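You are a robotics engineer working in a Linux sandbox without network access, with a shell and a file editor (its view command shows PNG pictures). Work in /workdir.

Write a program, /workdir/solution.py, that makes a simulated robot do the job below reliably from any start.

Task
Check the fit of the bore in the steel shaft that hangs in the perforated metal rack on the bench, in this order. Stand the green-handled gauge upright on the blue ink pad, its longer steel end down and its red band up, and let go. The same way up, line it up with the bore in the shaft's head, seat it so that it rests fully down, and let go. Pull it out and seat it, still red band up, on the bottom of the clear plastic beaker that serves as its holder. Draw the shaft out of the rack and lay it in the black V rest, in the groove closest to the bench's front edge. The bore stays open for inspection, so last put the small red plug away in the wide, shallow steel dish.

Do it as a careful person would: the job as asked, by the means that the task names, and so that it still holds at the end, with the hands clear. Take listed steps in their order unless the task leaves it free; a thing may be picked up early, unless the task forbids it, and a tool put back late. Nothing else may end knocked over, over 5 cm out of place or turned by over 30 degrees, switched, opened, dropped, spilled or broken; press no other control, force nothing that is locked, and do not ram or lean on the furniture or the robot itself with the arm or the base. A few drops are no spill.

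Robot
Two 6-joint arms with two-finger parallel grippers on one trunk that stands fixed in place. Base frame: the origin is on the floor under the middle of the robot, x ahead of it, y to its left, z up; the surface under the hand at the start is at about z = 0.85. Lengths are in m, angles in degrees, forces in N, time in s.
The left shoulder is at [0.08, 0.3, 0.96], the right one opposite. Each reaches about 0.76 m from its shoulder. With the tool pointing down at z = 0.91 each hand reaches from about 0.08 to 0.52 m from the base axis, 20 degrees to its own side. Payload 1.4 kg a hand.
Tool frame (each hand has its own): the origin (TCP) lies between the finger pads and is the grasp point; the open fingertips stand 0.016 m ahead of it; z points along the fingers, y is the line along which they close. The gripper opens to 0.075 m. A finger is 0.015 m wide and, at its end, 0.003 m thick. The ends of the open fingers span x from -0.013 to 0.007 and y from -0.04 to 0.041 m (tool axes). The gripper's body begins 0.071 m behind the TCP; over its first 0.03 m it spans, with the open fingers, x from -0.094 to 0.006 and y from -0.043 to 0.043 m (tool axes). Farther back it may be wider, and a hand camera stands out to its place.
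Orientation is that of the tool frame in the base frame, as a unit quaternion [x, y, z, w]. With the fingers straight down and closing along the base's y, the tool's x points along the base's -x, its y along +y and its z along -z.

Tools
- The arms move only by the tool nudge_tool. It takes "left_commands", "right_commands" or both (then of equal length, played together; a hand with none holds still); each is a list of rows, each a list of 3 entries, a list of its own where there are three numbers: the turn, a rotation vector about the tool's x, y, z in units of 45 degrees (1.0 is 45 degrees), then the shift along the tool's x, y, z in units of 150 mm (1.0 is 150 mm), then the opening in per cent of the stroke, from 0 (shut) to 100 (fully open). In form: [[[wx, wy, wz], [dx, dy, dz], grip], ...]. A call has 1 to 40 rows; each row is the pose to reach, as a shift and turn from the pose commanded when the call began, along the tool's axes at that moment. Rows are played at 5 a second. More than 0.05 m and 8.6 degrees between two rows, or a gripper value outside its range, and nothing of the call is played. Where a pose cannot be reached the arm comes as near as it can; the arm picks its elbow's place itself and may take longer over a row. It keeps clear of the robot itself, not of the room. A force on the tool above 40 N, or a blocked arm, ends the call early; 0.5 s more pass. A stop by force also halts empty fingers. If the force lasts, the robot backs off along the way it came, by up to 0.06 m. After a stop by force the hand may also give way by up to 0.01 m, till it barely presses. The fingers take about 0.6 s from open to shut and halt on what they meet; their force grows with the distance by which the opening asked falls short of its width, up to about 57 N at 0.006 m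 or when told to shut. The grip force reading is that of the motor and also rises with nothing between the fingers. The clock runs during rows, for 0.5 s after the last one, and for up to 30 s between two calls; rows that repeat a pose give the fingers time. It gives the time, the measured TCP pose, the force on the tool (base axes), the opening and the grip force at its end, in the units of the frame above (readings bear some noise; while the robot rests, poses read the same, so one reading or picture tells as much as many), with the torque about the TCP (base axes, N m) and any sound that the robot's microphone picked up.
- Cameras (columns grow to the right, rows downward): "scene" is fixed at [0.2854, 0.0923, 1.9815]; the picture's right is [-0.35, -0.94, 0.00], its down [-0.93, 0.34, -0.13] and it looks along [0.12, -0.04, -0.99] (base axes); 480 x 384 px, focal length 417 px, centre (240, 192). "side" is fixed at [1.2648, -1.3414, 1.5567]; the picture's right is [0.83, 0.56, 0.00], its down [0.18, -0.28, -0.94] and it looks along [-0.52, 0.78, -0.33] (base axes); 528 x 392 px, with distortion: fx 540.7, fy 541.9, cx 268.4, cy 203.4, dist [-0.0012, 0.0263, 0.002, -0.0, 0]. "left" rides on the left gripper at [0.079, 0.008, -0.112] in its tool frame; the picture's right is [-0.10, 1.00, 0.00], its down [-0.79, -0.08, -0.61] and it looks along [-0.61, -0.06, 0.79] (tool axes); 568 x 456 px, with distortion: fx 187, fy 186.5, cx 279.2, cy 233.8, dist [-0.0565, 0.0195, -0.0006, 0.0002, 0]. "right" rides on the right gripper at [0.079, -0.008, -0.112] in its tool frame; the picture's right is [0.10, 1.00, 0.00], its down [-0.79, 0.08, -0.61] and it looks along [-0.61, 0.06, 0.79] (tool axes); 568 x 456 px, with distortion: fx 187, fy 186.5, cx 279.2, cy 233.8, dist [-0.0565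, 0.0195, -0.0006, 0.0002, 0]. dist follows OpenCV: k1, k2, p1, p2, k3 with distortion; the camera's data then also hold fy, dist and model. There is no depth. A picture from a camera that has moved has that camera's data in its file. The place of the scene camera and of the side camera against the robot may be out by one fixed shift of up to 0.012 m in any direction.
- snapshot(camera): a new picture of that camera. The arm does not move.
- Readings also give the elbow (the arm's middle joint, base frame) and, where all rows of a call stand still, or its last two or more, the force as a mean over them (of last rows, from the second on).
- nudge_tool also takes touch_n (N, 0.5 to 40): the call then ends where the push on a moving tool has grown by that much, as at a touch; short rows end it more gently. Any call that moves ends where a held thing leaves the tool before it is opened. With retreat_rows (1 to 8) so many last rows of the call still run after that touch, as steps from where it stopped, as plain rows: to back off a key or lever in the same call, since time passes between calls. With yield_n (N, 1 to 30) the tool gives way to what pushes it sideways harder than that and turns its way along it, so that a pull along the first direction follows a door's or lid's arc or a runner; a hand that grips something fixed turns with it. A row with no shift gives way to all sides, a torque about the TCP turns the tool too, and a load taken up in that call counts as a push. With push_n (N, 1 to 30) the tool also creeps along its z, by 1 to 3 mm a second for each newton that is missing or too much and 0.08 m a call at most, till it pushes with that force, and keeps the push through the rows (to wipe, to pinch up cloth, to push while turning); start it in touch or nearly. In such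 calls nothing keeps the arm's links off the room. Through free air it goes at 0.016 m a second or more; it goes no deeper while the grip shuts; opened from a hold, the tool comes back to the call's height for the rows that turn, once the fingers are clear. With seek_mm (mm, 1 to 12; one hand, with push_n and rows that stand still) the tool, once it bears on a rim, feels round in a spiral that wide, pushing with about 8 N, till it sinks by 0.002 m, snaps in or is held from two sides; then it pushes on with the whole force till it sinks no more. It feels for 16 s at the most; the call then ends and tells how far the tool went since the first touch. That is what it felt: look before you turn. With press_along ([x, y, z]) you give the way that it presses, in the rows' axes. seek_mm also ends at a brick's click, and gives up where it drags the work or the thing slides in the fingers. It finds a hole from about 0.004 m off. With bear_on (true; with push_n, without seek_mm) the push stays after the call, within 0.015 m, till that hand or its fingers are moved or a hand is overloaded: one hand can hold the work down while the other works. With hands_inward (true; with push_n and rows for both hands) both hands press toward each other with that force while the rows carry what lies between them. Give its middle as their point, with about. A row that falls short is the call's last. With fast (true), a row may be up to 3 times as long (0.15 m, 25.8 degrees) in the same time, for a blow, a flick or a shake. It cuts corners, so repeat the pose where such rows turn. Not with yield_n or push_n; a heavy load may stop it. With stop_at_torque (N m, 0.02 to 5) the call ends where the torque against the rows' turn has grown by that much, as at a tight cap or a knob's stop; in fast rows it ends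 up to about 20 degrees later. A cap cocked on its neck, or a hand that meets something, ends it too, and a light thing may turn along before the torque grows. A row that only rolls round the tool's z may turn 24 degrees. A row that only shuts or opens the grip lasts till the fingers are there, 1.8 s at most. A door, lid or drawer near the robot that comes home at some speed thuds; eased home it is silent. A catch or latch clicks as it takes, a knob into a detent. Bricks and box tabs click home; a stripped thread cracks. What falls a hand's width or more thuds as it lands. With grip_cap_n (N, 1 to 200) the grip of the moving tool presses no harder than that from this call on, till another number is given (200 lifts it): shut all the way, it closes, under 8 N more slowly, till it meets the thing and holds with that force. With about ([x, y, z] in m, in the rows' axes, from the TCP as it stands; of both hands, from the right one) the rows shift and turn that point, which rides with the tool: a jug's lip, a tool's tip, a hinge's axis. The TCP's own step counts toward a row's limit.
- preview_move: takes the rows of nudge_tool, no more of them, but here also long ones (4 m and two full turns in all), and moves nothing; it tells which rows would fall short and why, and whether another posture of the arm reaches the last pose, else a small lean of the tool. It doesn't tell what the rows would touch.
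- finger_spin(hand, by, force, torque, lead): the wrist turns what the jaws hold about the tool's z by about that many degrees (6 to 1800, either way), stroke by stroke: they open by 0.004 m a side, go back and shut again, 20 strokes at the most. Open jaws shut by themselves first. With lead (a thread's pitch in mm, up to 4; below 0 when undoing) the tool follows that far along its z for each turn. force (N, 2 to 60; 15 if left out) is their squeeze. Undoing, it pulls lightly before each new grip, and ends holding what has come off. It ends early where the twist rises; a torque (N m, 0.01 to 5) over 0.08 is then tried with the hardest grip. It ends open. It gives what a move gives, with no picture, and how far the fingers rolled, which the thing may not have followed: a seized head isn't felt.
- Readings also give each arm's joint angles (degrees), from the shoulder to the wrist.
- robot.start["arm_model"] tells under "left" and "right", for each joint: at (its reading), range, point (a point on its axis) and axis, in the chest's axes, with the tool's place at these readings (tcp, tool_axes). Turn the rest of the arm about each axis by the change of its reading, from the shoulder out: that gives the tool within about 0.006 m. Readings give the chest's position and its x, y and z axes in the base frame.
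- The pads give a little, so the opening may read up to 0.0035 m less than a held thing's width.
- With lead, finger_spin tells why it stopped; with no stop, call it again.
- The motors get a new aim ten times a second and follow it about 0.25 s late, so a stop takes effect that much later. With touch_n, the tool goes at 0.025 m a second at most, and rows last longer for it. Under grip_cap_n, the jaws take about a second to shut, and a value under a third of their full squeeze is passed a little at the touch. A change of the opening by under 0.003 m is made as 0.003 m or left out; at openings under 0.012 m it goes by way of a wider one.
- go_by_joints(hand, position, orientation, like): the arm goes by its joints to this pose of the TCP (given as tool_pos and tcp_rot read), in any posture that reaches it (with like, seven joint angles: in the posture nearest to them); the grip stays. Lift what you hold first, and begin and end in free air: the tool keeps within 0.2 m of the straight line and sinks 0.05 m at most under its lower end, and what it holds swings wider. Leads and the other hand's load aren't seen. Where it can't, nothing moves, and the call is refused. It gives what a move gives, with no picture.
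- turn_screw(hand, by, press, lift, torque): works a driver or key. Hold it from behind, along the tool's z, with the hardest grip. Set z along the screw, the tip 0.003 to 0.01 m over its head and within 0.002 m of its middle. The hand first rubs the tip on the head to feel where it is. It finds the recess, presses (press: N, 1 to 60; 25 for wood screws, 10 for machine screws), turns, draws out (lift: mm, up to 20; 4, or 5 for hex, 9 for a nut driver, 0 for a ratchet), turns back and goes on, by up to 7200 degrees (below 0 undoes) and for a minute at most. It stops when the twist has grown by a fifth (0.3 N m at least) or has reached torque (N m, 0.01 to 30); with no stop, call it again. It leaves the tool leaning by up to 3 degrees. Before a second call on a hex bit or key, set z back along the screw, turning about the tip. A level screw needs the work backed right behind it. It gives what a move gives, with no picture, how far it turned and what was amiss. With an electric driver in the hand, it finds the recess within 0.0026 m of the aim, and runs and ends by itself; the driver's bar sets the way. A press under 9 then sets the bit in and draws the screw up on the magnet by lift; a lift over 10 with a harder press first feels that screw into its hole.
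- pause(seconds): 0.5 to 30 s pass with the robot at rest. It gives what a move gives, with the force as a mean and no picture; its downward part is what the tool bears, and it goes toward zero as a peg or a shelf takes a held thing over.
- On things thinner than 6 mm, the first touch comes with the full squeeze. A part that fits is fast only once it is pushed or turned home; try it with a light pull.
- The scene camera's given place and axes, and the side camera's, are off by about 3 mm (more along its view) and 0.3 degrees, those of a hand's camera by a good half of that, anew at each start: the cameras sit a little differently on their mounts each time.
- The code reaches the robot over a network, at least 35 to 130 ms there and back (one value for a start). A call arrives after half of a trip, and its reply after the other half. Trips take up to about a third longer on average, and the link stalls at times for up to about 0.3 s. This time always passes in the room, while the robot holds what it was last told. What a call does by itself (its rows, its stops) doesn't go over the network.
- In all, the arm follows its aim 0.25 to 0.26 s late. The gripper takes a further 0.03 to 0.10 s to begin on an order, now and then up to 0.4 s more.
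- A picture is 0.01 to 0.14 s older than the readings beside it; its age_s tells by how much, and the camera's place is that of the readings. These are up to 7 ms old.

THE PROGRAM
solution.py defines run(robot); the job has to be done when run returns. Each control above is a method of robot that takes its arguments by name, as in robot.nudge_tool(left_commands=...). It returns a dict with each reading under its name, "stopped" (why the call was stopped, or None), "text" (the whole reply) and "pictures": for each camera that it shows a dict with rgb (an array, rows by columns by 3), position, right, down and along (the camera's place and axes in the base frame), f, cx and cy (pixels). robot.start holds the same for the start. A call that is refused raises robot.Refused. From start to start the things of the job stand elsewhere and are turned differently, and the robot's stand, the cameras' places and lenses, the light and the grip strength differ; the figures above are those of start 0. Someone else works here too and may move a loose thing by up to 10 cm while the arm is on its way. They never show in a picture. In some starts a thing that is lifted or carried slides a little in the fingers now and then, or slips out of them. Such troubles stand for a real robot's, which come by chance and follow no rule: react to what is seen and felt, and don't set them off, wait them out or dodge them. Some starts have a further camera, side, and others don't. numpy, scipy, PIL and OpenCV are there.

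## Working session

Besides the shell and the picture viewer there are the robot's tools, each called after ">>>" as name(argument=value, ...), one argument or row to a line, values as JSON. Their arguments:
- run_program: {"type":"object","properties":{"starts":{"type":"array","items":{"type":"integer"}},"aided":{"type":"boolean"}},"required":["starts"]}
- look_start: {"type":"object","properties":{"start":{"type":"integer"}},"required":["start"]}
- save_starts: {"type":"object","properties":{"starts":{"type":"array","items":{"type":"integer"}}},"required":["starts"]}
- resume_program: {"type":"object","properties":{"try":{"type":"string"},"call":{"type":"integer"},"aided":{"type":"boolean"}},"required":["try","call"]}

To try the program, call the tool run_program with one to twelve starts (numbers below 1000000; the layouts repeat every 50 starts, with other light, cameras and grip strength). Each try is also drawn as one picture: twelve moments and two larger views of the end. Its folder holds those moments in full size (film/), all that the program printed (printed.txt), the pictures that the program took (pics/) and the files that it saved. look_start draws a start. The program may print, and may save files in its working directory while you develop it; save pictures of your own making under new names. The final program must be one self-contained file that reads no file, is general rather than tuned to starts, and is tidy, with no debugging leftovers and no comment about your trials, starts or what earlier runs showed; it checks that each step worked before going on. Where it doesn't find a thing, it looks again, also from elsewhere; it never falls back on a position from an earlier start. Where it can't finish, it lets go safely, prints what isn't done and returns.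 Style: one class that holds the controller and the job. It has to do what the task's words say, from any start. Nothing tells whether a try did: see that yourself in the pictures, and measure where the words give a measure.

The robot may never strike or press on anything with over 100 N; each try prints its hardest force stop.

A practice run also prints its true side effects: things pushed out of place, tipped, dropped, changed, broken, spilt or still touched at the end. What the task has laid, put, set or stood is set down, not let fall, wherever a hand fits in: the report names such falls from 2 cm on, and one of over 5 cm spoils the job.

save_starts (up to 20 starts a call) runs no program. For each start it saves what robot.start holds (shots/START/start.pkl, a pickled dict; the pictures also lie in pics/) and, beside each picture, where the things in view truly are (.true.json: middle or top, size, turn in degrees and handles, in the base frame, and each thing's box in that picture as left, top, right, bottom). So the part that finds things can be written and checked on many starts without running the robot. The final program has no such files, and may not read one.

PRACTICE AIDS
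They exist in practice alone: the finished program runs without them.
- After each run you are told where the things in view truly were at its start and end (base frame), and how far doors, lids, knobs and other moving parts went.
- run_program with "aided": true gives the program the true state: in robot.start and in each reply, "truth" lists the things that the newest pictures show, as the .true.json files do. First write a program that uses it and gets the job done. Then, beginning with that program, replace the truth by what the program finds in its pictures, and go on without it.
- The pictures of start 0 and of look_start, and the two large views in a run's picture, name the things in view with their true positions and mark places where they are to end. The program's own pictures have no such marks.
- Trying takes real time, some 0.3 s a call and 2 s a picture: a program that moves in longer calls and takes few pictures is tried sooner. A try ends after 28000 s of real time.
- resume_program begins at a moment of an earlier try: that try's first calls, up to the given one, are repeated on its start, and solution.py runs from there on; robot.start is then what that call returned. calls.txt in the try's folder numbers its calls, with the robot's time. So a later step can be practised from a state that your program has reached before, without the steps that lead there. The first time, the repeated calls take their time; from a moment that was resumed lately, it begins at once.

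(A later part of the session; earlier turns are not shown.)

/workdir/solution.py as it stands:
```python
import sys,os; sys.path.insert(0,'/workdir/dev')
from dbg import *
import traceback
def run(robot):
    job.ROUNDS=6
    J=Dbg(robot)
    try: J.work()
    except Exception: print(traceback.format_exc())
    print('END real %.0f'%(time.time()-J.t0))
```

```bash
cd /workdir/dev; cp final_053.py ../solution.py; for r in 117 120 159 116; do echo == $r; grep -n 'Setback\|END\|All steps\|Not done' ../runs/054_start$r/log.txt | cut -c1-200; done; cat lg; grep -v '^   #\|sight' ../runs/054_start117/log.txt | cut -c1-220 | sed -n 1,200p | grep -n 'PLAN\|Setback\|locate\|  >' | tail -60
```

```text
== 117
227:Setback: no grip serves to move the shaft.
274:Setback: no grip serves to move the shaft.
316:Setback: no grip serves to move the shaft.
366:Setback: no grip serves to move the shaft.
414:Setback: no grip serves to move the shaft.
460:Setback: no grip serves to move the shaft.
464:Not done: lay the shaft in the V rest's front groove.
465:Not done: put the plug in the dish.
466:END real 965
== 120
427:All steps are done.
428:END real 630
== 159
58:Setback: the gauge isn't where it was.
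459:All steps are done.
460:END real 714
== 116
226:Setback: the gauge doesn't go down.
260:Setback: list index out of range.
292:Setback: list index out of range.
320:Setback: list index out of range.
352:Setback: list index out of range.
384:Setback: list index out of range.
400:Setback: the gauge isn't where it was.
408:Setback: a move ended early: stopped in row 1 (left hand): the held thing left the tool; the commanded pose is now the measured one.
415:Not done: seat the gauge in the shaft's bore.
416:Not done: seat the gauge in the beaker.
417:Not done: lay the shaft in the V rest's front groove.
418:Not done: put the plug in the dish.
419:END real 620
#!/bin/bash
# lg RUN 'from-regex' [n] : moves thinned
sed -n "/$2/,\$p" /workdir/runs/$1/log.txt | grep -v "^  File\|^    [a-z~^]\|^   #[0-9]* look\|^ *[~^]*$" | sed 's/  */ /g; s/\[ /[/g; s/ \]/]/g; s/ dq \[[^]]*\]//' | cut -c1-170 | head -${3:-80}
69: locate gauge True [ 484. -113.  854.] err [ 1.  -0.5  0.5] tilt 0.0 true 0 beaker q [0.46] n 1 0s
70: locate plug True [627. 190. 850.] err [0.5 1.8 0. ] tilt 0.0 true 0 bench q [0.57] n 1 0s
71:  > bring shaft rest
72:  > make_room
73:PLAN shaft rest cinf None 1.4s
74:Setback: no grip serves to move the shaft.
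75:  > recover
76:  > survey
77: locate pad True [ 477. -385.  850.] err [-2.9 -4.2  0. ] tilt 0.0 true None bench q [0.51] n 1 0s
78: locate beaker True [ 481. -110.  850.] err [-0.7 -1.8  0. ] tilt 0.0 true 0 bench q [0.36] n 1 0s
79: locate dish True [476. 389. 850.] err [ 0.9 -0.7  0. ] tilt 0.0 true 0 bench q [0.49] n 1 0s
80: locate rest True [ 659. -139.  850.] err [  1.3 116.8   0. ] tilt 0.0 true None bench q [0.49] n 1 0s
81: locate shaft True [697.  76. 858.] err [-0.4 -0.5  0. ] tilt 0.0 true 0 rack q [0.32 0.31 0.3  0.3 ] n 35 20s
82: locate gauge True [ 483. -113.  854.] err [0.6 0.1 0.5] tilt 0.0 true 0 beaker q [0.45] n 1 0s
83: locate plug True [627. 190. 850.] err [0.2 1.4 0. ] tilt 0.0 true 0 bench q [0.58] n 1 0s
84:  > bring shaft rest
85:  > make_room
86:PLAN shaft rest cinf None 1.1s
87:Setback: no grip serves to move the shaft.
88:  > recover
89:  > survey
90: locate pad True [ 477. -385.  850.] err [-2.8 -4.2  0. ] tilt 0.0 true None bench q [0.52] n 1 0s
91: locate beaker True [ 480. -108.  850.] err [-1.6  0.8  0. ] tilt 0.0 true 0 bench q [0.38] n 1 0s
92: locate dish True [477. 390. 850.] err [1.8 0.4 0. ] tilt 0.0 true 0 bench q [0.49] n 1 0s
93: locate rest True [ 660. -138.  850.] err [  2.6 117.4   0. ] tilt 0.0 true None bench q [0.47] n 1 0s
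94: locate shaft True [697.  76. 858.] err [-0.1  0.2  0. ] tilt 0.0 true 0 rack q [0.29 0.29 0.27 0.26] n 35 25s
95: locate gauge True [ 483. -112.  854.] err [0.6 0.3 0.5] tilt 0.0 true 0 beaker q [0.45] n 1 1s
96: locate plug True [627. 190. 850.] err [0.5 1.6 0. ] tilt 0.0 true 0 bench q [0.59] n 1 0s
97:  > bring shaft rest
98:  > make_room
99:PLAN shaft rest cinf None 1.4s
100:Setback: no grip serves to move the shaft.
101:  > recover
102:  > survey
103: locate pad True [ 477. -385.  850.] err [-2.8 -4.3  0. ] tilt 0.0 true None bench q [0.55] n 1 0s
104: locate beaker True [ 480. -111.  850.] err [-1.  -2.2  0. ] tilt 0.0 true 0 bench q [0.36] n 1 0s
105: locate dish True [476. 388. 850.] err [ 1.  -1.1  0. ] tilt 0.0 true 0 bench q [0.52] n 1 0s
106: locate rest True [ 663. -139.  850.] err [  5.3 116.4   0. ] tilt 0.0 true None bench q [0.49] n 1 0s
107: locate shaft True [698.  76. 858.] err [0.1 0.2 0. ] tilt 0.0 true 0 rack q [0.44 0.42 0.42 0.4 ] n 35 18s
108: locate gauge False [ 486. -104.  853.] err [ 3.2  4.7 -0.9] tilt 3.4 true 0 beaker q [0.41 0.39 0.39 0.38] n 43 15s
109: locate plug True [628. 190. 850.] err [1.5 2.1 0. ] tilt 0.0 true 0 bench q [0.57] n 1 0s
110:  > look_closer gauge
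112:  > bring shaft rest
113:  > make_room
114:PLAN shaft rest cinf None 1.4s
115:Setback: no grip serves to move the shaft.
116:  > recover
117:  > survey
118: locate pad True [ 477. -384.  850.] err [-2.8 -3.7  0. ] tilt 0.0 true None bench q [0.55] n 1 0s
119: locate beaker True [ 481. -111.  850.] err [-0.7 -2.   0. ] tilt 0.0 true 0 bench q [0.37] n 1 0s
120: locate dish True [475. 387. 850.] err [-0.4 -2.2  0. ] tilt 0.0 true 0 bench q [0.46] n 1 0s
121: locate rest True [ 667. -139.  850.] err [  9.4 116.6   0. ] tilt 0.0 true None bench q [0.5] n 1 0s
122: locate shaft True [698.  77. 858.] err [0.3 0.4 0. ] tilt 0.0 true 0 rack q [0.32 0.32 0.3  0.3 ] n 35 22s
123: locate gauge True [ 482. -113.  854.] err [ 0.  -0.7  0.5] tilt 0.0 true 0 beaker q [0.45] n 1 0s
124: locate plug True [627. 189. 850.] err [0.6 0.8 0. ] tilt 0.0 true 0 bench q [0.58] n 1 0s
125:  > bring shaft rest
126:  > make_room
127:PLAN shaft rest cinf None 1.4s
128:Setback: no grip serves to move the shaft.
129:  > recover
```

```bash
cd /workdir/dev; grep -n 'locate\|look ' ../runs/054_start117/log.txt | head -24 | cut -c1-200; cat ../src/c_vision.py
```

```text
11:   #6 look 0 scene
12:   #7 look 1 scene
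15:   #10 look 2 left
19:   #13 look 3 left
23:   #16 look 4 left
27:   #19 look 5 left
32:   #23 look 6 right
36:   #26 look 7 right
40:   #29 look 8 right
43: locate pad True [ 476. -385.  850.] err [-3.4 -3.9  0. ] tilt 0.0 true None bench q [0.53 0.53 0.52 0.2 ] n 4 2s
44: locate beaker True [ 482. -110.  850.] err [ 0.1 -1.4  0. ] tilt 0.0 true 0 bench q [0.39 0.07 0.   0.  ] n 4 4s
45: locate dish True [476. 388. 850.] err [ 0.3 -1.2  0. ] tilt 0.0 true 0 bench q [0.46 0.33 0.29 0.2 ] n 4 3s
46: locate rest True [ 655. -138.  850.] err [ -2.7 117.3   0. ] tilt 0.0 true None bench q [0.48 0.45 0.41 0.35] n 4 1s
47: locate shaft True [698.  76. 858.] err [0.3 0.1 0. ] tilt 0.0 true 0 rack q [0.29 0.16] n 2 5s
48: locate gauge True [563.  24. 864.] err [0.3 0.4 0.7] tilt 90.0 true 90 bench q [0.46 0.32 0.14 0.13] n 4 5s
49: locate plug True [628. 190. 850.] err [1.  1.6 0. ] tilt 0.0 true 0 bench q [0.57 0.57 0.57 0.57] n 4 2s
55:   #32 look 9 right
70:   #43 look 10 right
71:   #44 look 11 scene
83:   #52 look 12 right
84:   #53 look 13 scene
91:   #55 look 14 right
106:   #65 look 15 left
110:   #68 look 16 left


def new_view(picture):
    """A picture with its camera's pose (x right, y down, z along) and lens."""
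    pose = shift(picture["position"])
    axes = np.array([picture["right"], picture["down"], picture["along"]], float).T
    pose[:3, :3] = Rotation.from_matrix(axes).as_matrix()
    rgb = np.asarray(picture["rgb"], np.uint8)
    return Record(rgb=rgb, pose=pose, free=np.ones(rgb.shape[:2], np.uint8), fields={},
                  focal=np.array([picture["f"], picture.get("fy", picture["f"])]),
                  centre=np.array([picture["cx"], picture["cy"]]) - 0.5,
                  lens=np.array(picture.get("dist", np.zeros(5)), float))


def project(view, points):
    """The pixels of points; those that the lens can't show land far outside the picture."""
    local = ((points - place(view.pose)) @ view.pose[:3, :3]).astype(np.float32)
    depth = np.maximum(local[..., 2], 1e-3)
    x, y = np.clip(local[..., 0] / depth, -4, 4), np.clip(local[..., 1] / depth, -4, 4)
    if view.lens.any():
        k1, k2, p1, p2, k3 = view.lens.tolist()
        r2 = x * x + y * y
        grow = 1 + r2 * (k1 + r2 * (k2 + r2 * k3))
        x, y = (x * grow + 2 * p1 * x * y + p2 * (r2 + 2 * x * x),
                y * grow + 2 * p2 * x * y + p1 * (r2 + 2 * y * y))
    pixels = np.stack([x, y], -1) * view.focal + view.centre
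    return np.where(local[..., 2:] > 0.01, np.clip(pixels, -9999, 9999), -9999).astype(np.float32)


def sample(image, pixels, method=cv2.INTER_LINEAR):
    """The image at pixels (m, n, 2); zero outside it."""
    if not pixels.size:
        return np.zeros(pixels.shape[:2] + image.shape[2:])
    return cv2.remap(image, pixels.astype(np.float32), None, method)


def brightness(rgb):
    return np.log(cv2.GaussianBlur(rgb.astype(np.float32), (0, 0), 0.6) + 12)


def shade(view, kind):
    """How "red", "green", "blue", "dark" or "new" each pixel is, from 0 to 1, in any light."""
    image = brightness(view.rgb)
    if kind == "new":
        image -= brightness(view.first)
        return np.clip(np.abs(image - np.median(image, axis=(0, 1))).mean(2) / 0.2, 0, 1)
    if kind == "dark":
        grey = image.max(2)
        return np.clip((np.percentile(grey[::4, ::4], 75) - grey - 0.4) / 0.7, 0, 1)
    image -= np.median((image - image.mean(2, keepdims=True))[::4, ::4], axis=(0, 1))
    channel = ["red", "green", "blue"].index(kind)
    return np.clip((image[..., channel] - np.delete(image, channel, 2).mean(2)) / 0.5, 0, 1)


def field(view, kind):
    """A view's shade and edges of one kind: "all" edges, "faint" ones, or those of a shade."""
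    kind = "all" if kind == "streak" else kind
    if kind not in view.fields:
        if kind in ("all", "faint"):
            image = np.log(view.rgb.astype(np.float32) + 25).mean(2)
        else:
            image = shade(view, kind).astype(np.float32)
        floor = {"all": 0.012, "faint": 0.005}.get(kind, 0.08)
        smooth = cv2.GaussianBlur(image, (0, 0), 0.8)
        slope = np.dstack([cv2.Sobel(smooth, -1, 1, 0), cv2.Sobel(smooth, -1, 0, 1)]) / 8
        slope *= view.free[..., None]
        gx, gy = slope[..., 0], slope[..., 1]
        power = gx * gx + gy * gy
        weight = power / (cv2.dilate(power, np.ones((3, 3))) + 1e-12) / (power + floor ** 2)
        layers = np.dstack([(gx * gx - gy * gy) * weight, 2 * gx * gy * weight, image * view.free])
        view.fields[kind] = Record(slope=slope, floor=floor, layers={0: layers})
    return view.fields[kind]


def trace(term, poses):
    """A term's pixels, unit normals and weights, with its thing at each of the poses."""
    pixels = project(term.view, carry(poses, term.points))
    weights = term.weights * sample(term.view.free, pixels, cv2.INTER_NEAREST)
    if term.directions is None:
        return pixels, None, weights
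    along = project(term.view, carry(poses, term.points + 0.001 * term.directions)) - pixels
    return pixels, along[..., ::-1] * [-1, 1] / (length(along)[..., None] + 1e-6), weights


def agreement(terms, poses, blur, doubt=1.0):
    """How well outlines lie on edges and spots on their shade, from about 0 to 1."""
    if len(poses) > 5000:
        return np.concatenate([agreement(terms, part, blur, doubt)
                               for part in np.array_split(poses, 1 + len(poses) // 5000)])
    total, count, step = np.zeros(len(poses)), doubt, 2 if blur >= 2 else 1
    for term in terms:
        layers = field(term.view, term.kind).layers
        if blur not in layers:
            gain = np.sqrt(1 + np.array([1, 1, 0]) * blur * blur / 1.2, dtype=np.float32)
            layers[blur] = cv2.GaussianBlur(layers[0], (0, 0), blur)[::step, ::step] * gain
        pixels, normals, weights = trace(term, poses)
        seen = sample(layers[blur], pixels / step)
        if normals is None:
            match = seen[..., 2]
        else:
            nx, ny = normals[..., 0], normals[..., 1]
            match = seen[..., 0] * (nx * nx - ny * ny) + seen[..., 1] * 2 * nx * ny
        total, count = total + (match * weights).sum(-1), count + np.maximum(weights, 0).sum(-1)
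    return total / count


def terms_of(model, views, pose):
    return [term for view in views for term in model(view, pose) if len(term.points)]


def thinned(terms, count):
    """The same terms with about so many outline points in all."""
    step = 1 + sum(len(term.points) for term in terms) // count
    return [term if term.directions is None else Record(
        view=term.view, kind=term.kind, points=term.points[::step],
        directions=term.directions[::step], weights=term.weights[::step] * step) for term in terms]


def search(terms, moved, spread, blurs, seed):
    """The parameters, about zero within their spread, at which the terms agree best."""
    random, elite, crowd = np.random.default_rng(seed), 24, 500
    trials = spread * random.standard_normal((4 * crowd, len(spread)))
    trials[0] = 0
    doubt = 1 + sum(np.abs(term.weights).sum() for term in terms)
    for blur in np.repeat(blurs, 2):
        merit = (agreement(terms, moved(trials), blur, doubt)
                 - 0.0025 * ((trials / spread) ** 2).sum(1))
        best = trials[np.argsort(-merit)[:elite]]
        a, b, c, d = random.integers(0, elite, (4, crowd))
        trials = (best[np.minimum(a, b)] + 0.5 * (best[c] - best[d]) * random.random((crowd, 1))
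                  + 0.15 * blur / blurs[0] * spread * random.standard_normal((crowd, len(spread)))
                  * random.random((crowd, 1)))
        trials[:elite] = best
    return best[0]


def nearest_edges(edges, pixels, normals, reach):
    """For points of an outline: how far along the normal an edge lies, and how clear it is."""
    steps = np.arange(-reach, reach + 0.01, 0.5)
    slope = sample(edges.slope, pixels[:, None] + normals[:, None] * steps[:, None],
                   cv2.INTER_CUBIC)
    across = np.abs((slope * normals[:, None]).sum(-1))
    inner = across[:, 1:-1]
    peak = ((inner >= across[:, :-2]) & (inner > across[:, 2:])
            & (inner > 0.88 * length(slope)[:, 1:-1]))
    merit = peak * inner / (inner + 2 * edges.floor) * np.exp(-(steps[1:-1] / reach) ** 2)
    index = merit.argmax(1) + 1
    before, top, after = (across[np.arange(len(index)), index + k] for k in (-1, 0, 1))
    fine = 0.25 * np.clip((before - after) / np.minimum(before - 2 * top + after, -1e-9), -2, 2)
    return steps[index] + fine, (merit.max(1) > 0) * top ** 2 / (top ** 2 + edges.floor ** 2)


def refine(terms, moved, found, spread):
    """Draws the outlines onto the nearest edges; the six-sided green handle gets some leeway."""
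    terms = [term for term in terms if term.directions is not None and term.kind != "streak"]
    for reach in (4, 3, 2.5, 2, 2) if terms else ():
        rows, poses = [], moved(found + np.vstack([0 * spread, np.diag(spread / 100)]))
        for term in terms:
            pixels, normals, weights = trace(term, poses)
            slopes = 100 * ((pixels[1:] - pixels[0]) * normals[0]).sum(-1).T
            leeway = (term.kind == "green") * 0.001 * term.view.focal[0] / length(
                carry(poses[0], term.points) - place(term.view.pose)).mean()
            misses, clear = nearest_edges(field(term.view, term.kind), pixels[0], normals[0],
                                          reach + leeway)
            rows.append((slopes, misses, clear * weights[0] * (np.abs(slopes).max(1) < 200),
                         np.full(len(misses), 0.25 * reach + 2 * leeway)))
        slopes, misses, weights, scales = map(np.concatenate, zip(*rows))
        step = np.zeros(len(spread))
        for _ in range(4):
            trust = weights / (1 + ((misses - slopes @ step) / scales) ** 2)
            step = np.linalg.solve(slopes.T @ (slopes * trust[:, None]) + np.eye(len(spread)),
                                   slopes.T @ (trust * misses) - found / spread)
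        found = found + step * spread
    return found


def fit(model, views, guess, pivot, spread, blurs=(3, 2, 1), seed=0):
    """The pose near a guess at which a model fits the views best, and how well it fits there.

    The spread tells how far the thing may be turned about and shifted along the pivot's axes.
    """
    spread = np.maximum(spread, 1e-6)

    def moved(trials):
        return pivot @ twist(trials) @ inverse(pivot) @ guess

    found = search(thinned(terms_of(model, views, guess), 300), moved, spread, blurs, seed)
    pose = moved(refine(terms_of(model, views, moved(found)), moved, found, spread))
    return pose, agreement(terms_of(model, views, pose), pose[None], 1, 4.0)[0]


def circles(rings, count):
    """Points and tangents on level circles, each given by its height and radius."""
    angle, (height, radius) = np.arange(count) * 2 * np.pi / count, np.transpose(rings)[..., None]
    cos, sin = np.cos(angle) + 0 * radius, np.sin(angle) + 0 * radius
    return (np.stack([radius * cos, radius * sin, height + 0 * cos], -1).reshape(-1, 3),
            np.stack([-sin, cos, 0 * cos], -1).reshape(-1, 3) * np.repeat(radius, count)[:, None]
            * 2 * np.pi / count)


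def strokes(lines, step):
    """Points and steps along straight lines, given as pairs of ends."""
    points, steps = [np.zeros((0, 3))], [np.zeros((0, 3))]
    for first, last in np.reshape(lines, (-1, 2, 3)):
        count = max(1, int(round(length(last - first) / step)))
        points.append(first + np.outer((np.arange(count) + 0.5) / count, last - first))
        steps.append(np.tile((last - first) / count, (count, 1)))
    return np.vstack(points), np.vstack(steps)


def rectangle(half_x, half_y, height):
    corners = np.array([(1, 1, 1), (-1, 1, 1), (-1, -1, 1), (1, -1, 1)]) * [half_x, half_y, height]
    return np.stack([corners, np.roll(corners, -1, 0)], 1)


def flanks(sections, eye, sides=(1, -1), step=0.003):
    """Lines along round sections as seen from a point; sides 1 and -1 bound them."""
    lines = []
    for bottom, top, lower, upper in sections:
        share = (lower + (upper - lower) * (eye[2] - bottom) / (top - bottom)) / length(eye[:2])
        for side in sides if abs(share) < 1 else ():
            spin = turn("z", np.arctan2(eye[1], eye[0]) + side * np.arccos(share))
            lines.append(carry(spin, np.array([(lower, 0, bottom), (upper, 0, top)])))
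    return strokes(lines, step)


def contour(sections, eye):
    """The rims and flanks of round sections, as seen from a point in their frame."""
    rings = [ring for bottom, top, lower, upper in sections
             for ring in ((bottom, lower), (top, upper))]
    count = 16 + int(800 * max(radius for _, radius in rings))
    return [np.vstack(part) for part in zip(circles(rings, count), flanks(sections, eye))]


def blocked(view, points, solids, way=1):
    """Whether the line of sight passes through solids before points (way 1) or behind (-1)."""
    rays = place(view.pose) - points
    shares = np.minimum(np.geomspace(0.001, 0.3, 30) / length(rays)[:, None], 1)
    along = points[:, None] + way * rays[:, None] * shares[..., None]
    return distance_to(solids, along).min(1) < -0.0003


def term_of(view, pose, kind, points, steps, weights, screens, backdrops=()):
    """What a view can show of an outline (with steps along it) or of spots (steps None).

    Points behind the screens or before the backdrops are left out, and an outline counts by
    its length in the picture.
    """
    points = np.asarray(points, float)
    placed = carry(pose, points)
    pixels = project(view, placed)
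    weights = weights * np.ones(len(points))
    if steps is not None:
        weights *= np.minimum(length(project(view, carry(pose, points + steps)) - pixels) / 4, 1.5)
    shown = sample(view.free, pixels[None], cv2.INTER_NEAREST)[0] > 0
    shown[shown] = ~(blocked(view, placed[shown], screens)
                     | blocked(view, placed[shown], backdrops, -1))
    return Record(view=view, kind=kind, points=points[shown], weights=weights[shown],
                  directions=None if steps is None else (steps / length(steps)[:, None])[shown])


def rack_model(holes):
    """The rims of the rack's holes, the slots in its shelf, and its front edges."""
    low, high = holes.min(0) - RACK_MARGIN, holes.max(0) + RACK_MARGIN
    rim, round_steps = circles([(0, HOLE_RADIUS)], 24)
    slot, square_steps = strokes(rectangle(SLOT_HALF, SLOT_HALF, RACK_SHELF - RACK_TOP), 0.006)
    front, front_steps = strokes([[(low[0], y, z - 0.003) for y in (low[1], high[1])]
                                  for z in (RACK_TOP, RACK_SHELF)], 0.01)
    points = np.vstack([(holes[:, None] + np.vstack([rim, slot])).reshape(-1, 3), front])
    steps = np.vstack([np.tile(np.vstack([round_steps, square_steps]), (len(holes), 1)),
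                       front_steps])

    def model(view, pose):
        rays = place(view.pose) - points
        crossing = points + rays * (RACK_TOP - points[:, 2:]) / np.maximum(rays[:, 2:], 1e-3)
        covered = ((crossing > low - 0.003) & (crossing < high + 0.003))[:, :2].all(1)
        shown = np.where(points[:, 2] < RACK_TOP - 0.01, ~covered, rays[:, 2] > 0.015)
        steep = np.minimum(1, 4 * np.abs(rays[:, 2]) / length(rays))
        return [term_of(view, pose, "all", points[shown], steps[shown], steep[shown], [])]
    return model


def thing_terms(name, view, pose, screens):
    """What a view shows of a thing, apart from what the screens hide.

    The shiny shaft shows streaks along its length, which dim the edges of its steps.
    """
    eye = place(inverse(pose) @ view.pose)
    own = solids_of(name, pose) if len(SHAPES.get(name, ())) > 1 else []
    steel = [own[index] for index in OUTLINES[name]["all"]] if name == "gauge" else []
    terms = []
    for kind, spots in SPOTS.get(name, {}).items():
        points, weights = np.array(spots)[:, :3], np.array(spots)[:, 3]
        sizes = np.minimum(0.003 * view.focal[0] / length(points - eye), 3)
        terms.append(term_of(view, pose, kind, points, None, weights * sizes, screens + steel))
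    if name == "pad":
        outline = strokes(rectangle(PAD_SIZE[0] / 2, PAD_SIZE[1] / 2, PAD_TOP), 0.005)
        return terms + [term_of(view, pose, "blue", *outline, 1, screens)]
    if name == "rest":
        return terms + [term_of(view, pose, "dark", *strokes(rest_lines(eye), 0.006), 1, screens)]
    for kind, chosen in OUTLINES[name].items():
        backdrops = [own[index] for index in chosen] if kind in ("red", "green") else []
        points, steps = contour([SHAPES[name][index] for index in chosen], eye)
        dim = (name == "shaft") * (steps[:, 2] == 0) * (np.abs(points[:, 2] - 0.088) < 0.087)
        terms.append(term_of(view, pose, kind, points, steps, 1 - 0.75 * dim, screens + own,
                             backdrops))
    if name == "shaft":
        streaks = flanks(SHAPES[name][:4], eye, np.linspace(-0.56, 0.56, 5), 0.005)
        terms.append(term_of(view, pose, "streak", *streaks, 0.5, screens + own))
        points, steps = circles(BORE_MOUTH, 32)
        shown = ((points[:, :2] @ eye[:2] > 0) == (np.arange(64) >= 32)) & (eye[2] > points[:, 2])
        terms.append(term_of(view, pose, "dark", points[shown], steps[shown], 1.5, screens))
    return terms


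def rest_lines(eye):
    """The outline of the V rest's two rows of blocks: the near foot and the far grooves."""
    lines = []
    for y, height in REST_ROWS:
        near = np.sign(eye[1] - y) * BLOCK_THICKNESS / 2
        lines.append([(-0.029, y + near, 0.004), (2 * GROOVE_PITCH + 0.029, y + near, 0.004)])
        for x, side in zip(*combinations(np.arange(3) * GROOVE_PITCH, (-1, 1))):
            lines.append([(x, y - near, height - GROOVE_DEPTH),
                          (x + side * GROOVE_DEPTH, y - near, height)])
    return lines


def find_rack(view):
    """The middles of the rack's holes as the fixed camera sees them, and how clear they are."""
    step = 0.0025
    xs, ys = np.arange(0.4, 1.25, step), np.arange(-0.6, 0.7, step)
    centres = np.c_[(*combinations(xs, ys), np.full(len(xs) * len(ys), RACK_TOP))]
    rim, steps = circles([(0, HOLE_RADIUS)], 12)
    term = Record(view=view, kind="all", points=rim, directions=steps * 100, weights=1.0)
    shown = sample(view.free, project(view, centres.reshape(len(xs), -1, 3)), cv2.INTER_NEAREST)
    merit = (agreement([term], shift(centres), 0.8, 2.0).reshape(len(xs), -1) - 0.15) * shown
    grid = np.c_[tuple(combinations(*map(range, RACK_GRID)))] * HOLE_PITCH
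    cells = np.rint(grid / step).astype(int)
    rows, columns = merit.shape - cells.max(0)
    total = sum(merit[i:i + rows, j:j + columns] for i, j in cells)
    i, j = np.unravel_index(total.argmax(), total.shape)
    return np.c_[grid + [xs[i], ys[j]], np.full(len(grid), RACK_TOP)], total.max()


def sight_rack(view, holes, pivot, spread):
    """The camera's pose at which the rack fits a view, and how well it fits."""
    model, blurs = rack_model(holes), (5, 3, 2, 1, 0.6)
    motion, _ = max((fit(model, [view], np.eye(4), shift(pivot), spread, blurs, seed)
                     for seed in range(4)), key=lambda found: found[1])
    pose = inverse(motion) @ view.pose
    moved = Record(**{**vars(view), "pose": pose})
    motion, quality = fit(model, [moved], np.eye(4), shift(pivot), spread / 2)
    return inverse(motion) @ pose, quality


def resting(x, y, yaw, posture, level=BENCH):
    """The poses of a thing that rests in a posture with its middle over x, y."""
    return shift(np.stack(np.broadcast_arrays(x, y, level), -1)) @ turn("z", yaw) @ posture


def scour(name, views, posture, level, count=4):
    """The poses at which a thing most likely rests in a posture on a level.

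    The shaft has no colour to go by, so it is sought where the fixed camera's picture is new.
    """
    lying = abs(posture[2, 2]) < 0.5
    step, yaws = (0.01, np.arange(0, 360, 20) * DEG) if lying or name == "pad" else (0.005, [0])
    x, y, yaw = combinations(*(np.arange(low, high, step) for low, high in WORK_AREA.T), yaws)
    poses, merit = resting(x, y, yaw, posture, level), 0.0
    views, shades = (views[:1], SHAFT_SPOTS) if name == "shaft" else (views, SPOTS.get(name, {}))
    terms = [Record(kind=kind, points=np.array(spots)[:, :3], directions=None,
                    weights=np.array(spots)[:, 3]) for kind, spots in shades.items()]
    if name not in SPOTS:
        points, steps = contour(SHAPES[name], place(inverse(posture) @ shift([0, 1e-3, 1])))
        chosen = np.abs(steps @ posture[2, :3]) < 0.5 * length(steps)
        chosen = np.flatnonzero(chosen)[::chosen.sum() // 40]
        terms.append(Record(kind=next(iter(OUTLINES[name])), points=points[chosen], weights=1.0,
                            directions=(steps / length(steps)[:, None])[chosen]))
    for view in views:
        shown = [Record(view=view, **vars(term)) for term in terms]
        merit += np.maximum(agreement(shown, poses, 1, 4.0), 0) ** 2
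    found = []
    for _ in range(count):
        best = merit.argmax()
        found.append(poses[best])
        alike = np.cos(yaw - yaw[best]) > 0 if name == "shaft" else True
        merit[alike & (np.hypot(x - x[best], y - y[best]) < 0.02)] = 0
    return found
```

View /workdir/runs/054_start117/pics/007_scene.png

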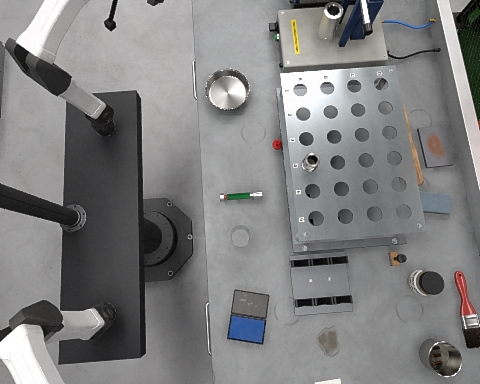

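```bash
cd /workdir/dev; sed -n '125,262p' ../runs/054_start116/log.txt | grep -v "^   #[0-9]* look\|sight" | sed 's/  */ /g; s/\[ /[/g; s/ \]/]/g; s/ dq \[[^]]*\]//' | cut -c1-170
```

```text
 > draw_out right
 #79 t150.9 r n0 at [414.3 -291.3 1019.4] miss [0.8 0.7 4.5] gap 26.4 w2.6 T[416 -292 958]/1
 #80 t151.7 r n0 at [413.6 -292. 1025.] miss [0.2 -0. 1.8] gap 26.4 w2.6 T[415 -292 963]/1
 #81 t152.5 r n0 at [413.5 -291.6 1024.9] miss [0.1 0.4 1.7] gap 26.4 w2.6 T[415 -292 963]/1
 #82 t153.3 r n0 at [413.5 -291.6 1025.] miss [0.1 0.4 1.8] gap 26.4 w2.6 T[415 -292 963]/1
PLAN gauge bore c5.1 r:air g131 l 30 p 29 q5 -16 q6 -9 | l:air g 67 l -10 p-10 q5 34 q6 -6 | l:bore g 67 l -10 p-10 q5 -22 q6 5 1.2s
 > hand_over gauge
 #83 t159.3 r n19 at [457.4 3.2 1140.3] miss [2.2 0.1 -2.1] gap 26.4 w2.6 T[455 1 1074]/2
 #84 t160.1 r n0 at [454.9 4.8 1141.8] miss [-0.3 1.7 -0.6] gap 26.4 w2.6 T[453 2 1074]/2
 #85 t160.8 r n0 at [455. 4.8 1141.7] miss [-0.2 1.7 -0.7] gap 26.4 w2.6 T[453 2 1074]/2
 #86 t161.6 r n0 at [454.8 2.5 1143.9] miss [-0.4 -0.6 1.5] gap 26.4 w2.6 T[451 2 1076]/1
 #87 t162.4 r n0 at [454.8 2.5 1143.8] miss [-0.4 -0.6 1.4] gap 26.4 w2.6 T[451 2 1076]/1
 > grasp gauge
 #88 t168.0 l n25 at [425.5 44.4 1065.8] miss [0. -1.4 -4.6] gap 57.0 w0.0 
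 #89 t169.0 l n2 at [423.8 45.4 1070.7] miss [-1.6 -0.5 0.3] gap 57.0 w0.0 
 #90 t169.9 l n2 at [424.8 46.1 1070.3] miss [-0.6 0.2 -0.1] gap 57.0 w0.0 
 track gauge [19] True q 0.58 moved [0.2 4.7 -5.8] [1.11 -0.64] err [2.2 2.5 -0.5] tilt 1.2 true 1
 #92 t172.6 l n9 at [454.3 6.5 1073.] miss [0.3 2.2 -1.] gap 57.0 w0.0 
 #93 t173.6 l n2 at [454.5 4. 1075.7] miss [0.6 -0.3 1.6] gap 57.0 w0.0 
 track gauge [19, 20] True q 0.50 moved [-0.5 2.2 -5.4] [1.26 -1.2] err [2. -0.3 -0.3] tilt 1.7 true 1
 #95 t174.7 l n1 at [453.9 1.4 1073.3] miss [0.2 -0.1 -1.] gap 57.0 w0.0 
 #96 t176.2 l n3 at [454.1 1. 1073.7] miss [0.4 -0.5 -0.6] gap 20.1 w0.0 
 #97 t177.8 l n5 at [453.8 0.1 1074.3] miss [0.1 -1.4 0.] gap 20.1 w2.6 T[451 1 1076]/1
 #97 t177.8 r n5 at [453.9 1.7 1141.9] miss [-1.3 -1.4 -0.6] gap 26.4 w0.0 T[451 1 1076]/1
 #98 t179.2 r n3 at [454.1 1.3 1141.9] miss [-1.1 -1.8 -0.6] gap 66.7 w0.0 
 #99 t181.2 r n7 at [426.1 -36.6 1170.4] miss [0.1 -1.6 1.2] gap 66.7 w0.0 
 #100 t186.2 r n22 at [279.1 -560.5 1148.9] miss [-0.9 -0.5 -1.] gap 66.7 w0.0 
 #101 t187.1 l n2 at [453.8 -0.4 1074.8] miss [0.1 -1.9 0.5] gap 20.1 w2.6 T[451 1 1076]/1
PLAN gauge bore c0.8 l:bore g 66 l -10 p-10 q5 -12 q6 3 0.6s
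 > line_up gauge
 #102 t192.0 l n15 at [642.8 128.8 1130.4] miss [-1.8 -1.5 -7.1] gap 20.1 w2.6 T[640 126 1132]/1
 #103 t192.9 l n2 at [643.8 129.2 1136.4] miss [-0.6 -1.1 -1.1] gap 20.1 w2.6 T[641 127 1138]/1
 #105 t200.9 r n36 at [563.2 64.2 1071.1] miss [0.4 -1.4 -0.3] gap 66.7 w0.0 
 #106 t201.7 r n1 at [563.2 64.2 1071.1] miss [0.4 -1.4 -0.3] gap 66.7 w0.0 
 #108 t210.6 r n38 at [630.1 32.1 1086.7] miss [-1.4 -0.1 2.3] gap 66.7 w0.0 
 #109 t211.4 r n1 at [630.5 31.8 1087.] miss [-0.9 -0.4 2.6] gap 66.7 w0.0 
 #111 t217.4 r n27 at [280.9 -560.6 1149.5] miss [0.9 -0.6 -0.4] gap 66.7 w0.0 
 no better 0.25
 track shaft [22] True q 0.42 moved [-0.1 1.8 5.6] [0.01 0.] err [0.6 1.1 5.6] tilt 0.0 true 0
 track shaft [23] True q 0.41 moved [-0.1 0.7 3.4] [-0. 0.01] err [0.7 0. 3.4] tilt 0.0 true 0
 track gauge [22, 23] True q 0.35 moved [-0.1 -4.2 -3.6] [-1.04 2.05] err [-0.9 -3.9 -3.1] tilt 2.3 true 1
 no better 0.36
 #112 t219.5 l n2 at [644.7 136.3 1126.] miss [-1.7 -0.3 0.9] gap 20.1 w2.6 T[642 134 1127]/1
 #113 t220.5 l n2 at [645.9 137.3 1124.5] miss [-0.5 0.7 -0.6] gap 20.1 w2.6 T[643 135 1126]/1
 > set_down gauge
 #114 t222.7 l n8 at [642.8 139. 1116.4] miss [0.8 1.1 1.] gap 20.1 w2.6 T[640 137 1118]/7
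 #115 t223.6 l n2 at [642.6 138.1 1116.4] miss [0.6 0.2 1.] gap 20.1 w2.6 T[640 137 1118]/7
 #116 t225.6 l n7 at [642.7 139.1 1105.7] miss [0.6 1.2 -1.6] gap 20.1 w2.6 T[640 137 1107]/7
 #117 t227.6 l n7 at [642.4 138.1 1105.1] miss [0.9 0.1 -1.7] gap 20.1 w1.4 T[640 138 1107]/7
 #118 t229.5 l n7 at [636.7 139.9 1105.6] miss [1.4 0. -0.7] gap 20.1 w1.4 T[634 140 1107]/7
 #119 t231.5 l n7 at [644.2 136.9 1105.] miss [-0.3 -0.3 -0.7] gap 20.1 w1.4 T[642 137 1107]/1
 #120 t232.3 l n0 at [646.4 137.6 1104.9] miss [0. 1. 4.5] gap 20.1 w1.6 T[644 137 1107]/1
 #121 t233.1 l n0 at [646.1 136.2 1104.7] miss [-0.4 -0.3 4.3] gap 20.1 w1.3 T[644 137 1107]/1
 #122 t233.9 l n0 at [646.2 135.9 1104.7] miss [0.1 -0.5 4.3] gap 20.1 w1.0 T[644 137 1107]/1
 #123 t234.6 l n0 at [646.3 136.2 1104.7] miss [0.6 -0.4 4.3] gap 20.1 w0.7 T[644 137 1107]/2
 #124 t235.4 l n0 at [646.5 137.5 1104.2] miss [0.7 0.4 3.8] gap 20.1 w0.4 T[644 137 1107]/2
 #125 t236.2 l n0 at [647. 137.2 1104.1] miss [0.4 -0. 4.4] gap 20.1 w0.1 T[645 137 1107]/2
 #126 t237.0 l n0 at [648.1 137.6 1104.3] miss [0.6 0.9 4.6] gap 20.1 w-0.2 T[646 136 1107]/1
 #127 t237.8 l n0 at [647.7 135.8 1103.7] miss [0.3 -0.1 3.9] gap 20.1 w-0.5 T[646 137 1107]/1
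 #128 t238.6 l n0 at [646.5 135.2 1103.5] miss [0.5 -0.4 4.3] gap 20.1 w-0.8 T[645 136 1107]/1
 #129 t239.3 l n0 at [645. 135.9 1103.6] miss [0.5 -0.5 4.4] gap 20.1 w-1.1 T[643 137 1107]/2
 #130 t240.1 l n0 at [645.1 138. 1103.6] miss [0.6 0.4 4.5] gap 20.1 w-1.4 T[642 137 1107]/3
 #131 t240.9 l n0 at [647.6 139.4 1103.7] miss [1.1 1.3 4.8] gap 20.1 w-1.7 T[645 138 1107]/2
 #132 t241.7 l n0 at [650.2 138.7 1103.5] miss [1.5 1.5 4.6] gap 20.1 w-2.0 T[648 137 1107]/2
 #133 t242.5 l n0 at [649.8 135.9 1103.2] miss [1. 0.3 4.2] gap 20.1 w-2.3 T[648 137 1107]/1
 #134 t243.3 l n0 at [647.4 134.8 1102.9] miss [0.9 0. 3.8] gap 20.1 w-2.6 T[645 136 1107]/1
 #135 t244.1 l n0 at [643.3 135.6 1102.4] miss [-0.4 -0.1 3.9] gap 20.1 w-2.9 T[641 137 1107]/3
 #136 t244.9 l n0 at [643.2 137.6 1102.9] miss [0.2 -0.1 4.5] gap 20.1 w-2.9 T[641 138 1107]/4
 #137 t245.7 l n0 at [647.6 140.8 1103.2] miss [2.1 1.8 5.] gap 20.1 w-2.9 T[645 139 1107]/4
 #138 t246.5 l n0 at [649.8 139.8 1103.5] miss [0.7 1.8 4.8] gap 20.1 w-2.9 T[647 138 1107]/3
 #139 t247.3 l n0 at [650.5 136.3 1103.1] miss [0.1 0.6 4.2] gap 20.1 w-2.9 T[649 138 1107]/3
 #140 t248.1 l n0 at [647.9 133.8 1102.6] miss [0.2 -0.2 3.5] gap 20.1 w-2.9 T[646 135 1107]/0
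 #141 t248.9 l n0 at [643.8 134.6 1102.8] miss [0.3 -0.1 4.2] gap 20.1 w-2.9 T[642 136 1107]/3
 #142 t249.7 l n0 at [647.5 136.3 1103.1] miss [1.2 -0.3 4.7] gap 20.1 w-2.9 T[645 136 1107]/2
 #143 t250.5 l n0 at [646.6 138.8 1102.7] miss [0.4 2.1 3.6] gap 20.1 w-2.9 T[644 137 1107]/1
 #144 t251.3 l n0 at [646.9 138.6 1102.7] miss [0.4 1.8 4.3] gap 20.1 w-2.9 T[644 137 1107]/2
 #145 t252.1 l n0 at [647.4 137.6 1102.9] miss [0.5 1. 4.5] gap 20.1 w-2.9 T[645 137 1107]/1
 #146 t252.8 l n0 at [646.8 136.2 1102.7] miss [-0. 0. 4.2] gap 20.1 w-2.9 T[645 137 1107]/1
 #147 t253.6 l n0 at [645.9 136.1 1102.6] miss [0. 0.1 4.1] gap 20.1 w-2.9 T[644 137 1107]/2
 #148 t254.4 l n0 at [645. 136.4 1102.7] miss [-0. -0.2 4.2] gap 20.1 w-2.9 T[643 137 1107]/3
 #149 t255.2 l n0 at [645.8 138.5 1102.6] miss [0.6 1.1 4.2] gap 20.1 w-2.9 T[643 137 1107]/3
 #150 t256.0 l n0 at [648. 138. 1102.6] miss [1.3 0.4 4.3] gap 20.1 w-2.9 T[645 137 1107]/2
 #151 t256.8 l n0 at [649.1 137.1 1102.7] miss [1. 0.2 4.4] gap 20.1 w-2.9 T[647 137 1107]/1
 #152 t257.6 l n0 at [648.7 136.1 1102.8] miss [0.7 0.4 4.4] gap 20.1 w-2.9 T[647 137 1107]/1
 #153 t258.4 l n0 at [646.2 134.7 1102.6] miss [0.2 -0.5 4.1] gap 20.1 w-2.9 T[644 136 1107]/1
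 #154 t259.1 l n0 at [643.6 135.3 1102.7] miss [-0.4 -0.8 4.2] gap 20.1 w-2.9 T[642 137 1107]/3
 #155 t259.9 l n0 at [643.8 138.5 1103.] miss [0. 0.8 4.6] gap 20.1 w-2.9 T[641 137 1107]/4
 #156 t260.7 l n0 at [647.1 139.7 1103.1] miss [1. 1.1 4.9] gap 20.1 w-2.9 T[644 138 1107]/3
 #157 t261.5 l n0 at [650.1 139.3 1103.] miss [1.1 1.8 4.2] gap 20.1 w-2.9 T[647 138 1107]/2
 #158 t262.3 l n0 at [650.3 136.6 1102.9] miss [0.7 1. 4.6] gap 20.1 w-2.9 T[648 138 1107]/2
 #159 t263.1 l n0 at [646.9 134.7 1102.4] miss [-0.2 0.3 3.9] gap 20.1 w-2.9 T[644 135 1106]/0
 #160 t263.9 l n0 at [643.7 134.4 1102.5] miss [0.2 -0.8 3.9] gap 20.1 w-2.9 T[641 136 1107]/3
 #161 t264.7 l n0 at [642. 138.7 1102.9] miss [-0.2 1.1 4.6] gap 20.1 w-2.9 T[639 137 1107]/5
 #162 t265.5 l n0 at [645.7 140.9 1103.2] miss [0.9 1.6 5.] gap 20.1 w-2.9 T[643 139 1107]/4
 #163 t266.3 l n0 at [649.5 140.3 1103.5] miss [0.4 1.8 4.8] gap 20.1 w-2.9 T[647 139 1107]/3
 #164 t267.9 l n5 at [649.5 138.9 1104.4] miss [0.4 0.4 5.7] gap 20.1 w-1.0 T[647 138 1107]/3
Setback: the gauge doesn't go down.
 > recover
 #165 t268.7 l n0 at [649.7 138.9 1104.1] miss [0.2 0. -0.3] gap 20.1 w-1.0 T[647 138 1107]/3
 #166 t269.4 r n0 at [280. -560.1 1149.] miss [0.3 0.2 -0.1] gap 66.7 w0.0 
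 #167 t270.6 l n3 at [649.6 139.9 1106.1] miss [0.1 1. 1.7] gap 20.1 w2.6 T[647 138 1107]/3
 > draw_out left
 #168 t271.4 l n0 at [646.4 136.5 1118.1] miss [0.2 -0.2 7.3] gap 20.1 w3.6 T[645 137 1119]/2
 #169 t272.2 l n0 at [645.9 136.8 1127.7] miss [-0.3 0.1 6.6] gap 20.1 w3.6 T[645 137 1128]/2
 #170 t273.2 l n2 at [646.1 136.7 1121.5] miss [-0.4 0.1 0.4] gap 20.1 w2.6 T[644 137 1122]/1
 #171 t279.8 l n30 at [470.2 626.8 1079.4] miss [-0.4 0.3 -2.3] gap 20.1 w2.6 T[469 626 1079]/2
 > survey
 #173 t285.9 r n27 at [507.3 68.6 1118.4] miss [-1.9 1.8 -1.7] gap 75.0 w0.0 
 #174 t286.6 r n1 at [507.1 68.9 1118.5] miss [-2.1 2.1 -1.6] gap 75.0 w0.0 
 #176 t290.8 r n13 at [363.6 -197.1 1079.4] miss [0.6 0.3 -0.5] gap 75.0 w0.0 
 #177 t291.6 r n1 at [362.6 -197.8 1079.4] miss [-0.4 -0.4 -0.6] gap 75.0 w0.0 
 #179 t297.7 r n23 at [279. -560.1 1153.1] miss [-1.1 -0. 3.2] gap 75.0 w0.0 
 locate pad True [419. -296. 850.] err [-0.7 -1.9 0.] tilt 0.0 true None bench q [0.65] n 1 0s
 locate beaker True [474. -14. 850.] err [0.9 0.2 0.] tilt 0.0 true 0 bench q [0.42] n 1 0s
 locate dish False [408. 405. 850.] err [-0.9 2.8 0.] tilt 0.0 true 0 bench q [0.38 0.38 0.33 0.31] n 5 1s
 locate rest True [602. -200. 850.] err [-0.4 0.4 0.] tilt 0.0 true None bench q [0.49] n 1 0s
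 locate shaft True [643. 131. 858.] err [0.3 0.1 0.] tilt 0.0 true 0 rack q [0.28] n 1 0s
 locate plug True [457. 254. 850.] err [-0.6 1.2 0.] tilt 0.0 true 0 bench q [0.67] n 1 0s
 > look_closer dish
 > look_closer dish
 > bring gauge bore
 track gauge [27] True q 0.42 moved [-3.4 4.9 3.9] [0. -0.] err [-0.6 -0.8 2.4] tilt 0.5 true 2
 no better 0.47
 track gauge [] False q 0.00 moved [0. 0. 0.] [-0. -0.] err [-0.6 -0.8 2.4] tilt 0.5 true 2
Setback: list index out of range.
 > recover
 #181 t301.1 l n0 at [469.3 627.3 1077.8] miss [0. 0.2 -1.3] gap 20.1 w2.6 T[468 626 1078]/2
```

```bash
cd /workdir/runs/053_start116; wc -l calls.txt; grep -n -i 'block\|left the' calls.txt | cut -c1-250 | head; sed -n '1,3p' calls.txt | cut -c1-250; awk '{print $1,$2,$3,$4,$5,$6,$7,$8}' calls.txt | sed -n '225,330p' | cut -c1-80 | awk '{printf "%s | ", $0} NR%3==0{print ""}'
```

```text
530 calls.txt
1 2.0 s nudge_tool
2 4.8 s nudge_tool
3 7.7 s nudge_tool
225 475.1 s snapshot     | 226 481.3 s nudge_tool     | 227 483.2 s nudge_tool     | 
228 485.4 s nudge_tool     | 229 487.4 s nudge_tool     | 230 489.4 s nudge_tool     | 
231 491.3 s nudge_tool     | 232 493.3 s nudge_tool     | 233 494.1 s go_by_joints     | 
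234 494.9 s go_by_joints     | 235 495.7 s go_by_joints     | 236 496.4 s go_by_joints     | 
237 497.2 s go_by_joints     | 238 498.0 s go_by_joints     | 239 498.8 s go_by_joints     | 
240 499.5 s go_by_joints     | 241 500.3 s go_by_joints     | 242 501.1 s go_by_joints     | 
243 501.9 s go_by_joints     | 244 502.7 s go_by_joints     | 245 503.5 s go_by_joints     | 
246 504.2 s go_by_joints     | 247 505.0 s go_by_joints     | 248 505.8 s go_by_joints     | 
249 506.6 s go_by_joints     | 250 507.4 s go_by_joints     | 251 508.1 s go_by_joints     | 
252 508.9 s go_by_joints     | 253 509.7 s go_by_joints     | 254 510.5 s go_by_joints     | 
255 512.1 s nudge_tool     | 256 513.7 s nudge_tool     | 257 515.2 s nudge_tool     | 
258 517.4 s nudge_tool     | 259 517.5 s snapshot     | 260 517.5 s snapshot     | 
261 522.5 s nudge_tool     | 262 522.5 s snapshot     | 263 525.3 s nudge_tool     | 
264 526.7 s nudge_tool     | 265 528.3 s nudge_tool     | 266 529.0 s go_by_joints     | 
267 529.8 s go_by_joints     | 268 530.6 s go_by_joints     | 269 531.4 s go_by_joints     | 
270 532.1 s go_by_joints     | 271 532.9 s go_by_joints     | 272 533.7 s go_by_joints     | 
273 534.5 s go_by_joints     | 274 535.3 s go_by_joints     | 275 536.1 s go_by_joints     | 
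276 536.9 s go_by_joints     | 277 537.6 s go_by_joints     | 278 538.4 s go_by_joints     | 
279 539.2 s go_by_joints     | 280 540.0 s go_by_joints     | 281 540.8 s go_by_joints     | 
282 541.5 s go_by_joints     | 283 542.3 s go_by_joints     | 284 543.3 s nudge_tool     | 
285 548.6 s nudge_tool     | 286 549.6 s nudge_tool     | 287 549.7 s snapshot     | 
288 549.8 s snapshot     | 289 551.4 s nudge_tool     | 290 552.4 s nudge_tool     | 
291 553.2 s go_by_joints     | 292 554.0 s go_by_joints     | 293 554.8 s go_by_joints     | 
294 555.6 s go_by_joints     | 295 557.2 s nudge_tool     | 296 558.7 s nudge_tool     | 
297 560.1 s nudge_tool     | 298 562.1 s nudge_tool     | 299 562.1 s snapshot     | 
300 562.2 s snapshot     | 301 570.0 s nudge_tool     | 302 570.1 s snapshot     | 
303 572.6 s nudge_tool     | 304 574.0 s nudge_tool     | 305 574.8 s go_by_joints     | 
306 575.6 s go_by_joints     | 307 576.4 s go_by_joints     | 308 577.1 s go_by_joints     | 
309 577.9 s go_by_joints     | 310 578.7 s go_by_joints     | 311 579.5 s go_by_joints     | 
312 580.3 s go_by_joints     | 313 581.2 s go_by_joints     | 314 582.0 s go_by_joints     | 
315 582.8 s go_by_joints     | 316 583.6 s go_by_joints     | 317 584.4 s go_by_joints     | 
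318 585.2 s go_by_joints     | 319 585.9 s go_by_joints     | 320 588.3 s go_by_joints     | 
321 589.1 s go_by_joints     | 322 589.9 s go_by_joints     | 323 590.7 s go_by_joints     | 
324 591.5 s go_by_joints     | 325 592.3 s go_by_joints     | 326 593.1 s go_by_joints     | 
327 593.9 s go_by_joints     | 328 594.7 s go_by_joints     | 329 595.5 s go_by_joints     | 
330 596.3 s go_by_joints     | 
```

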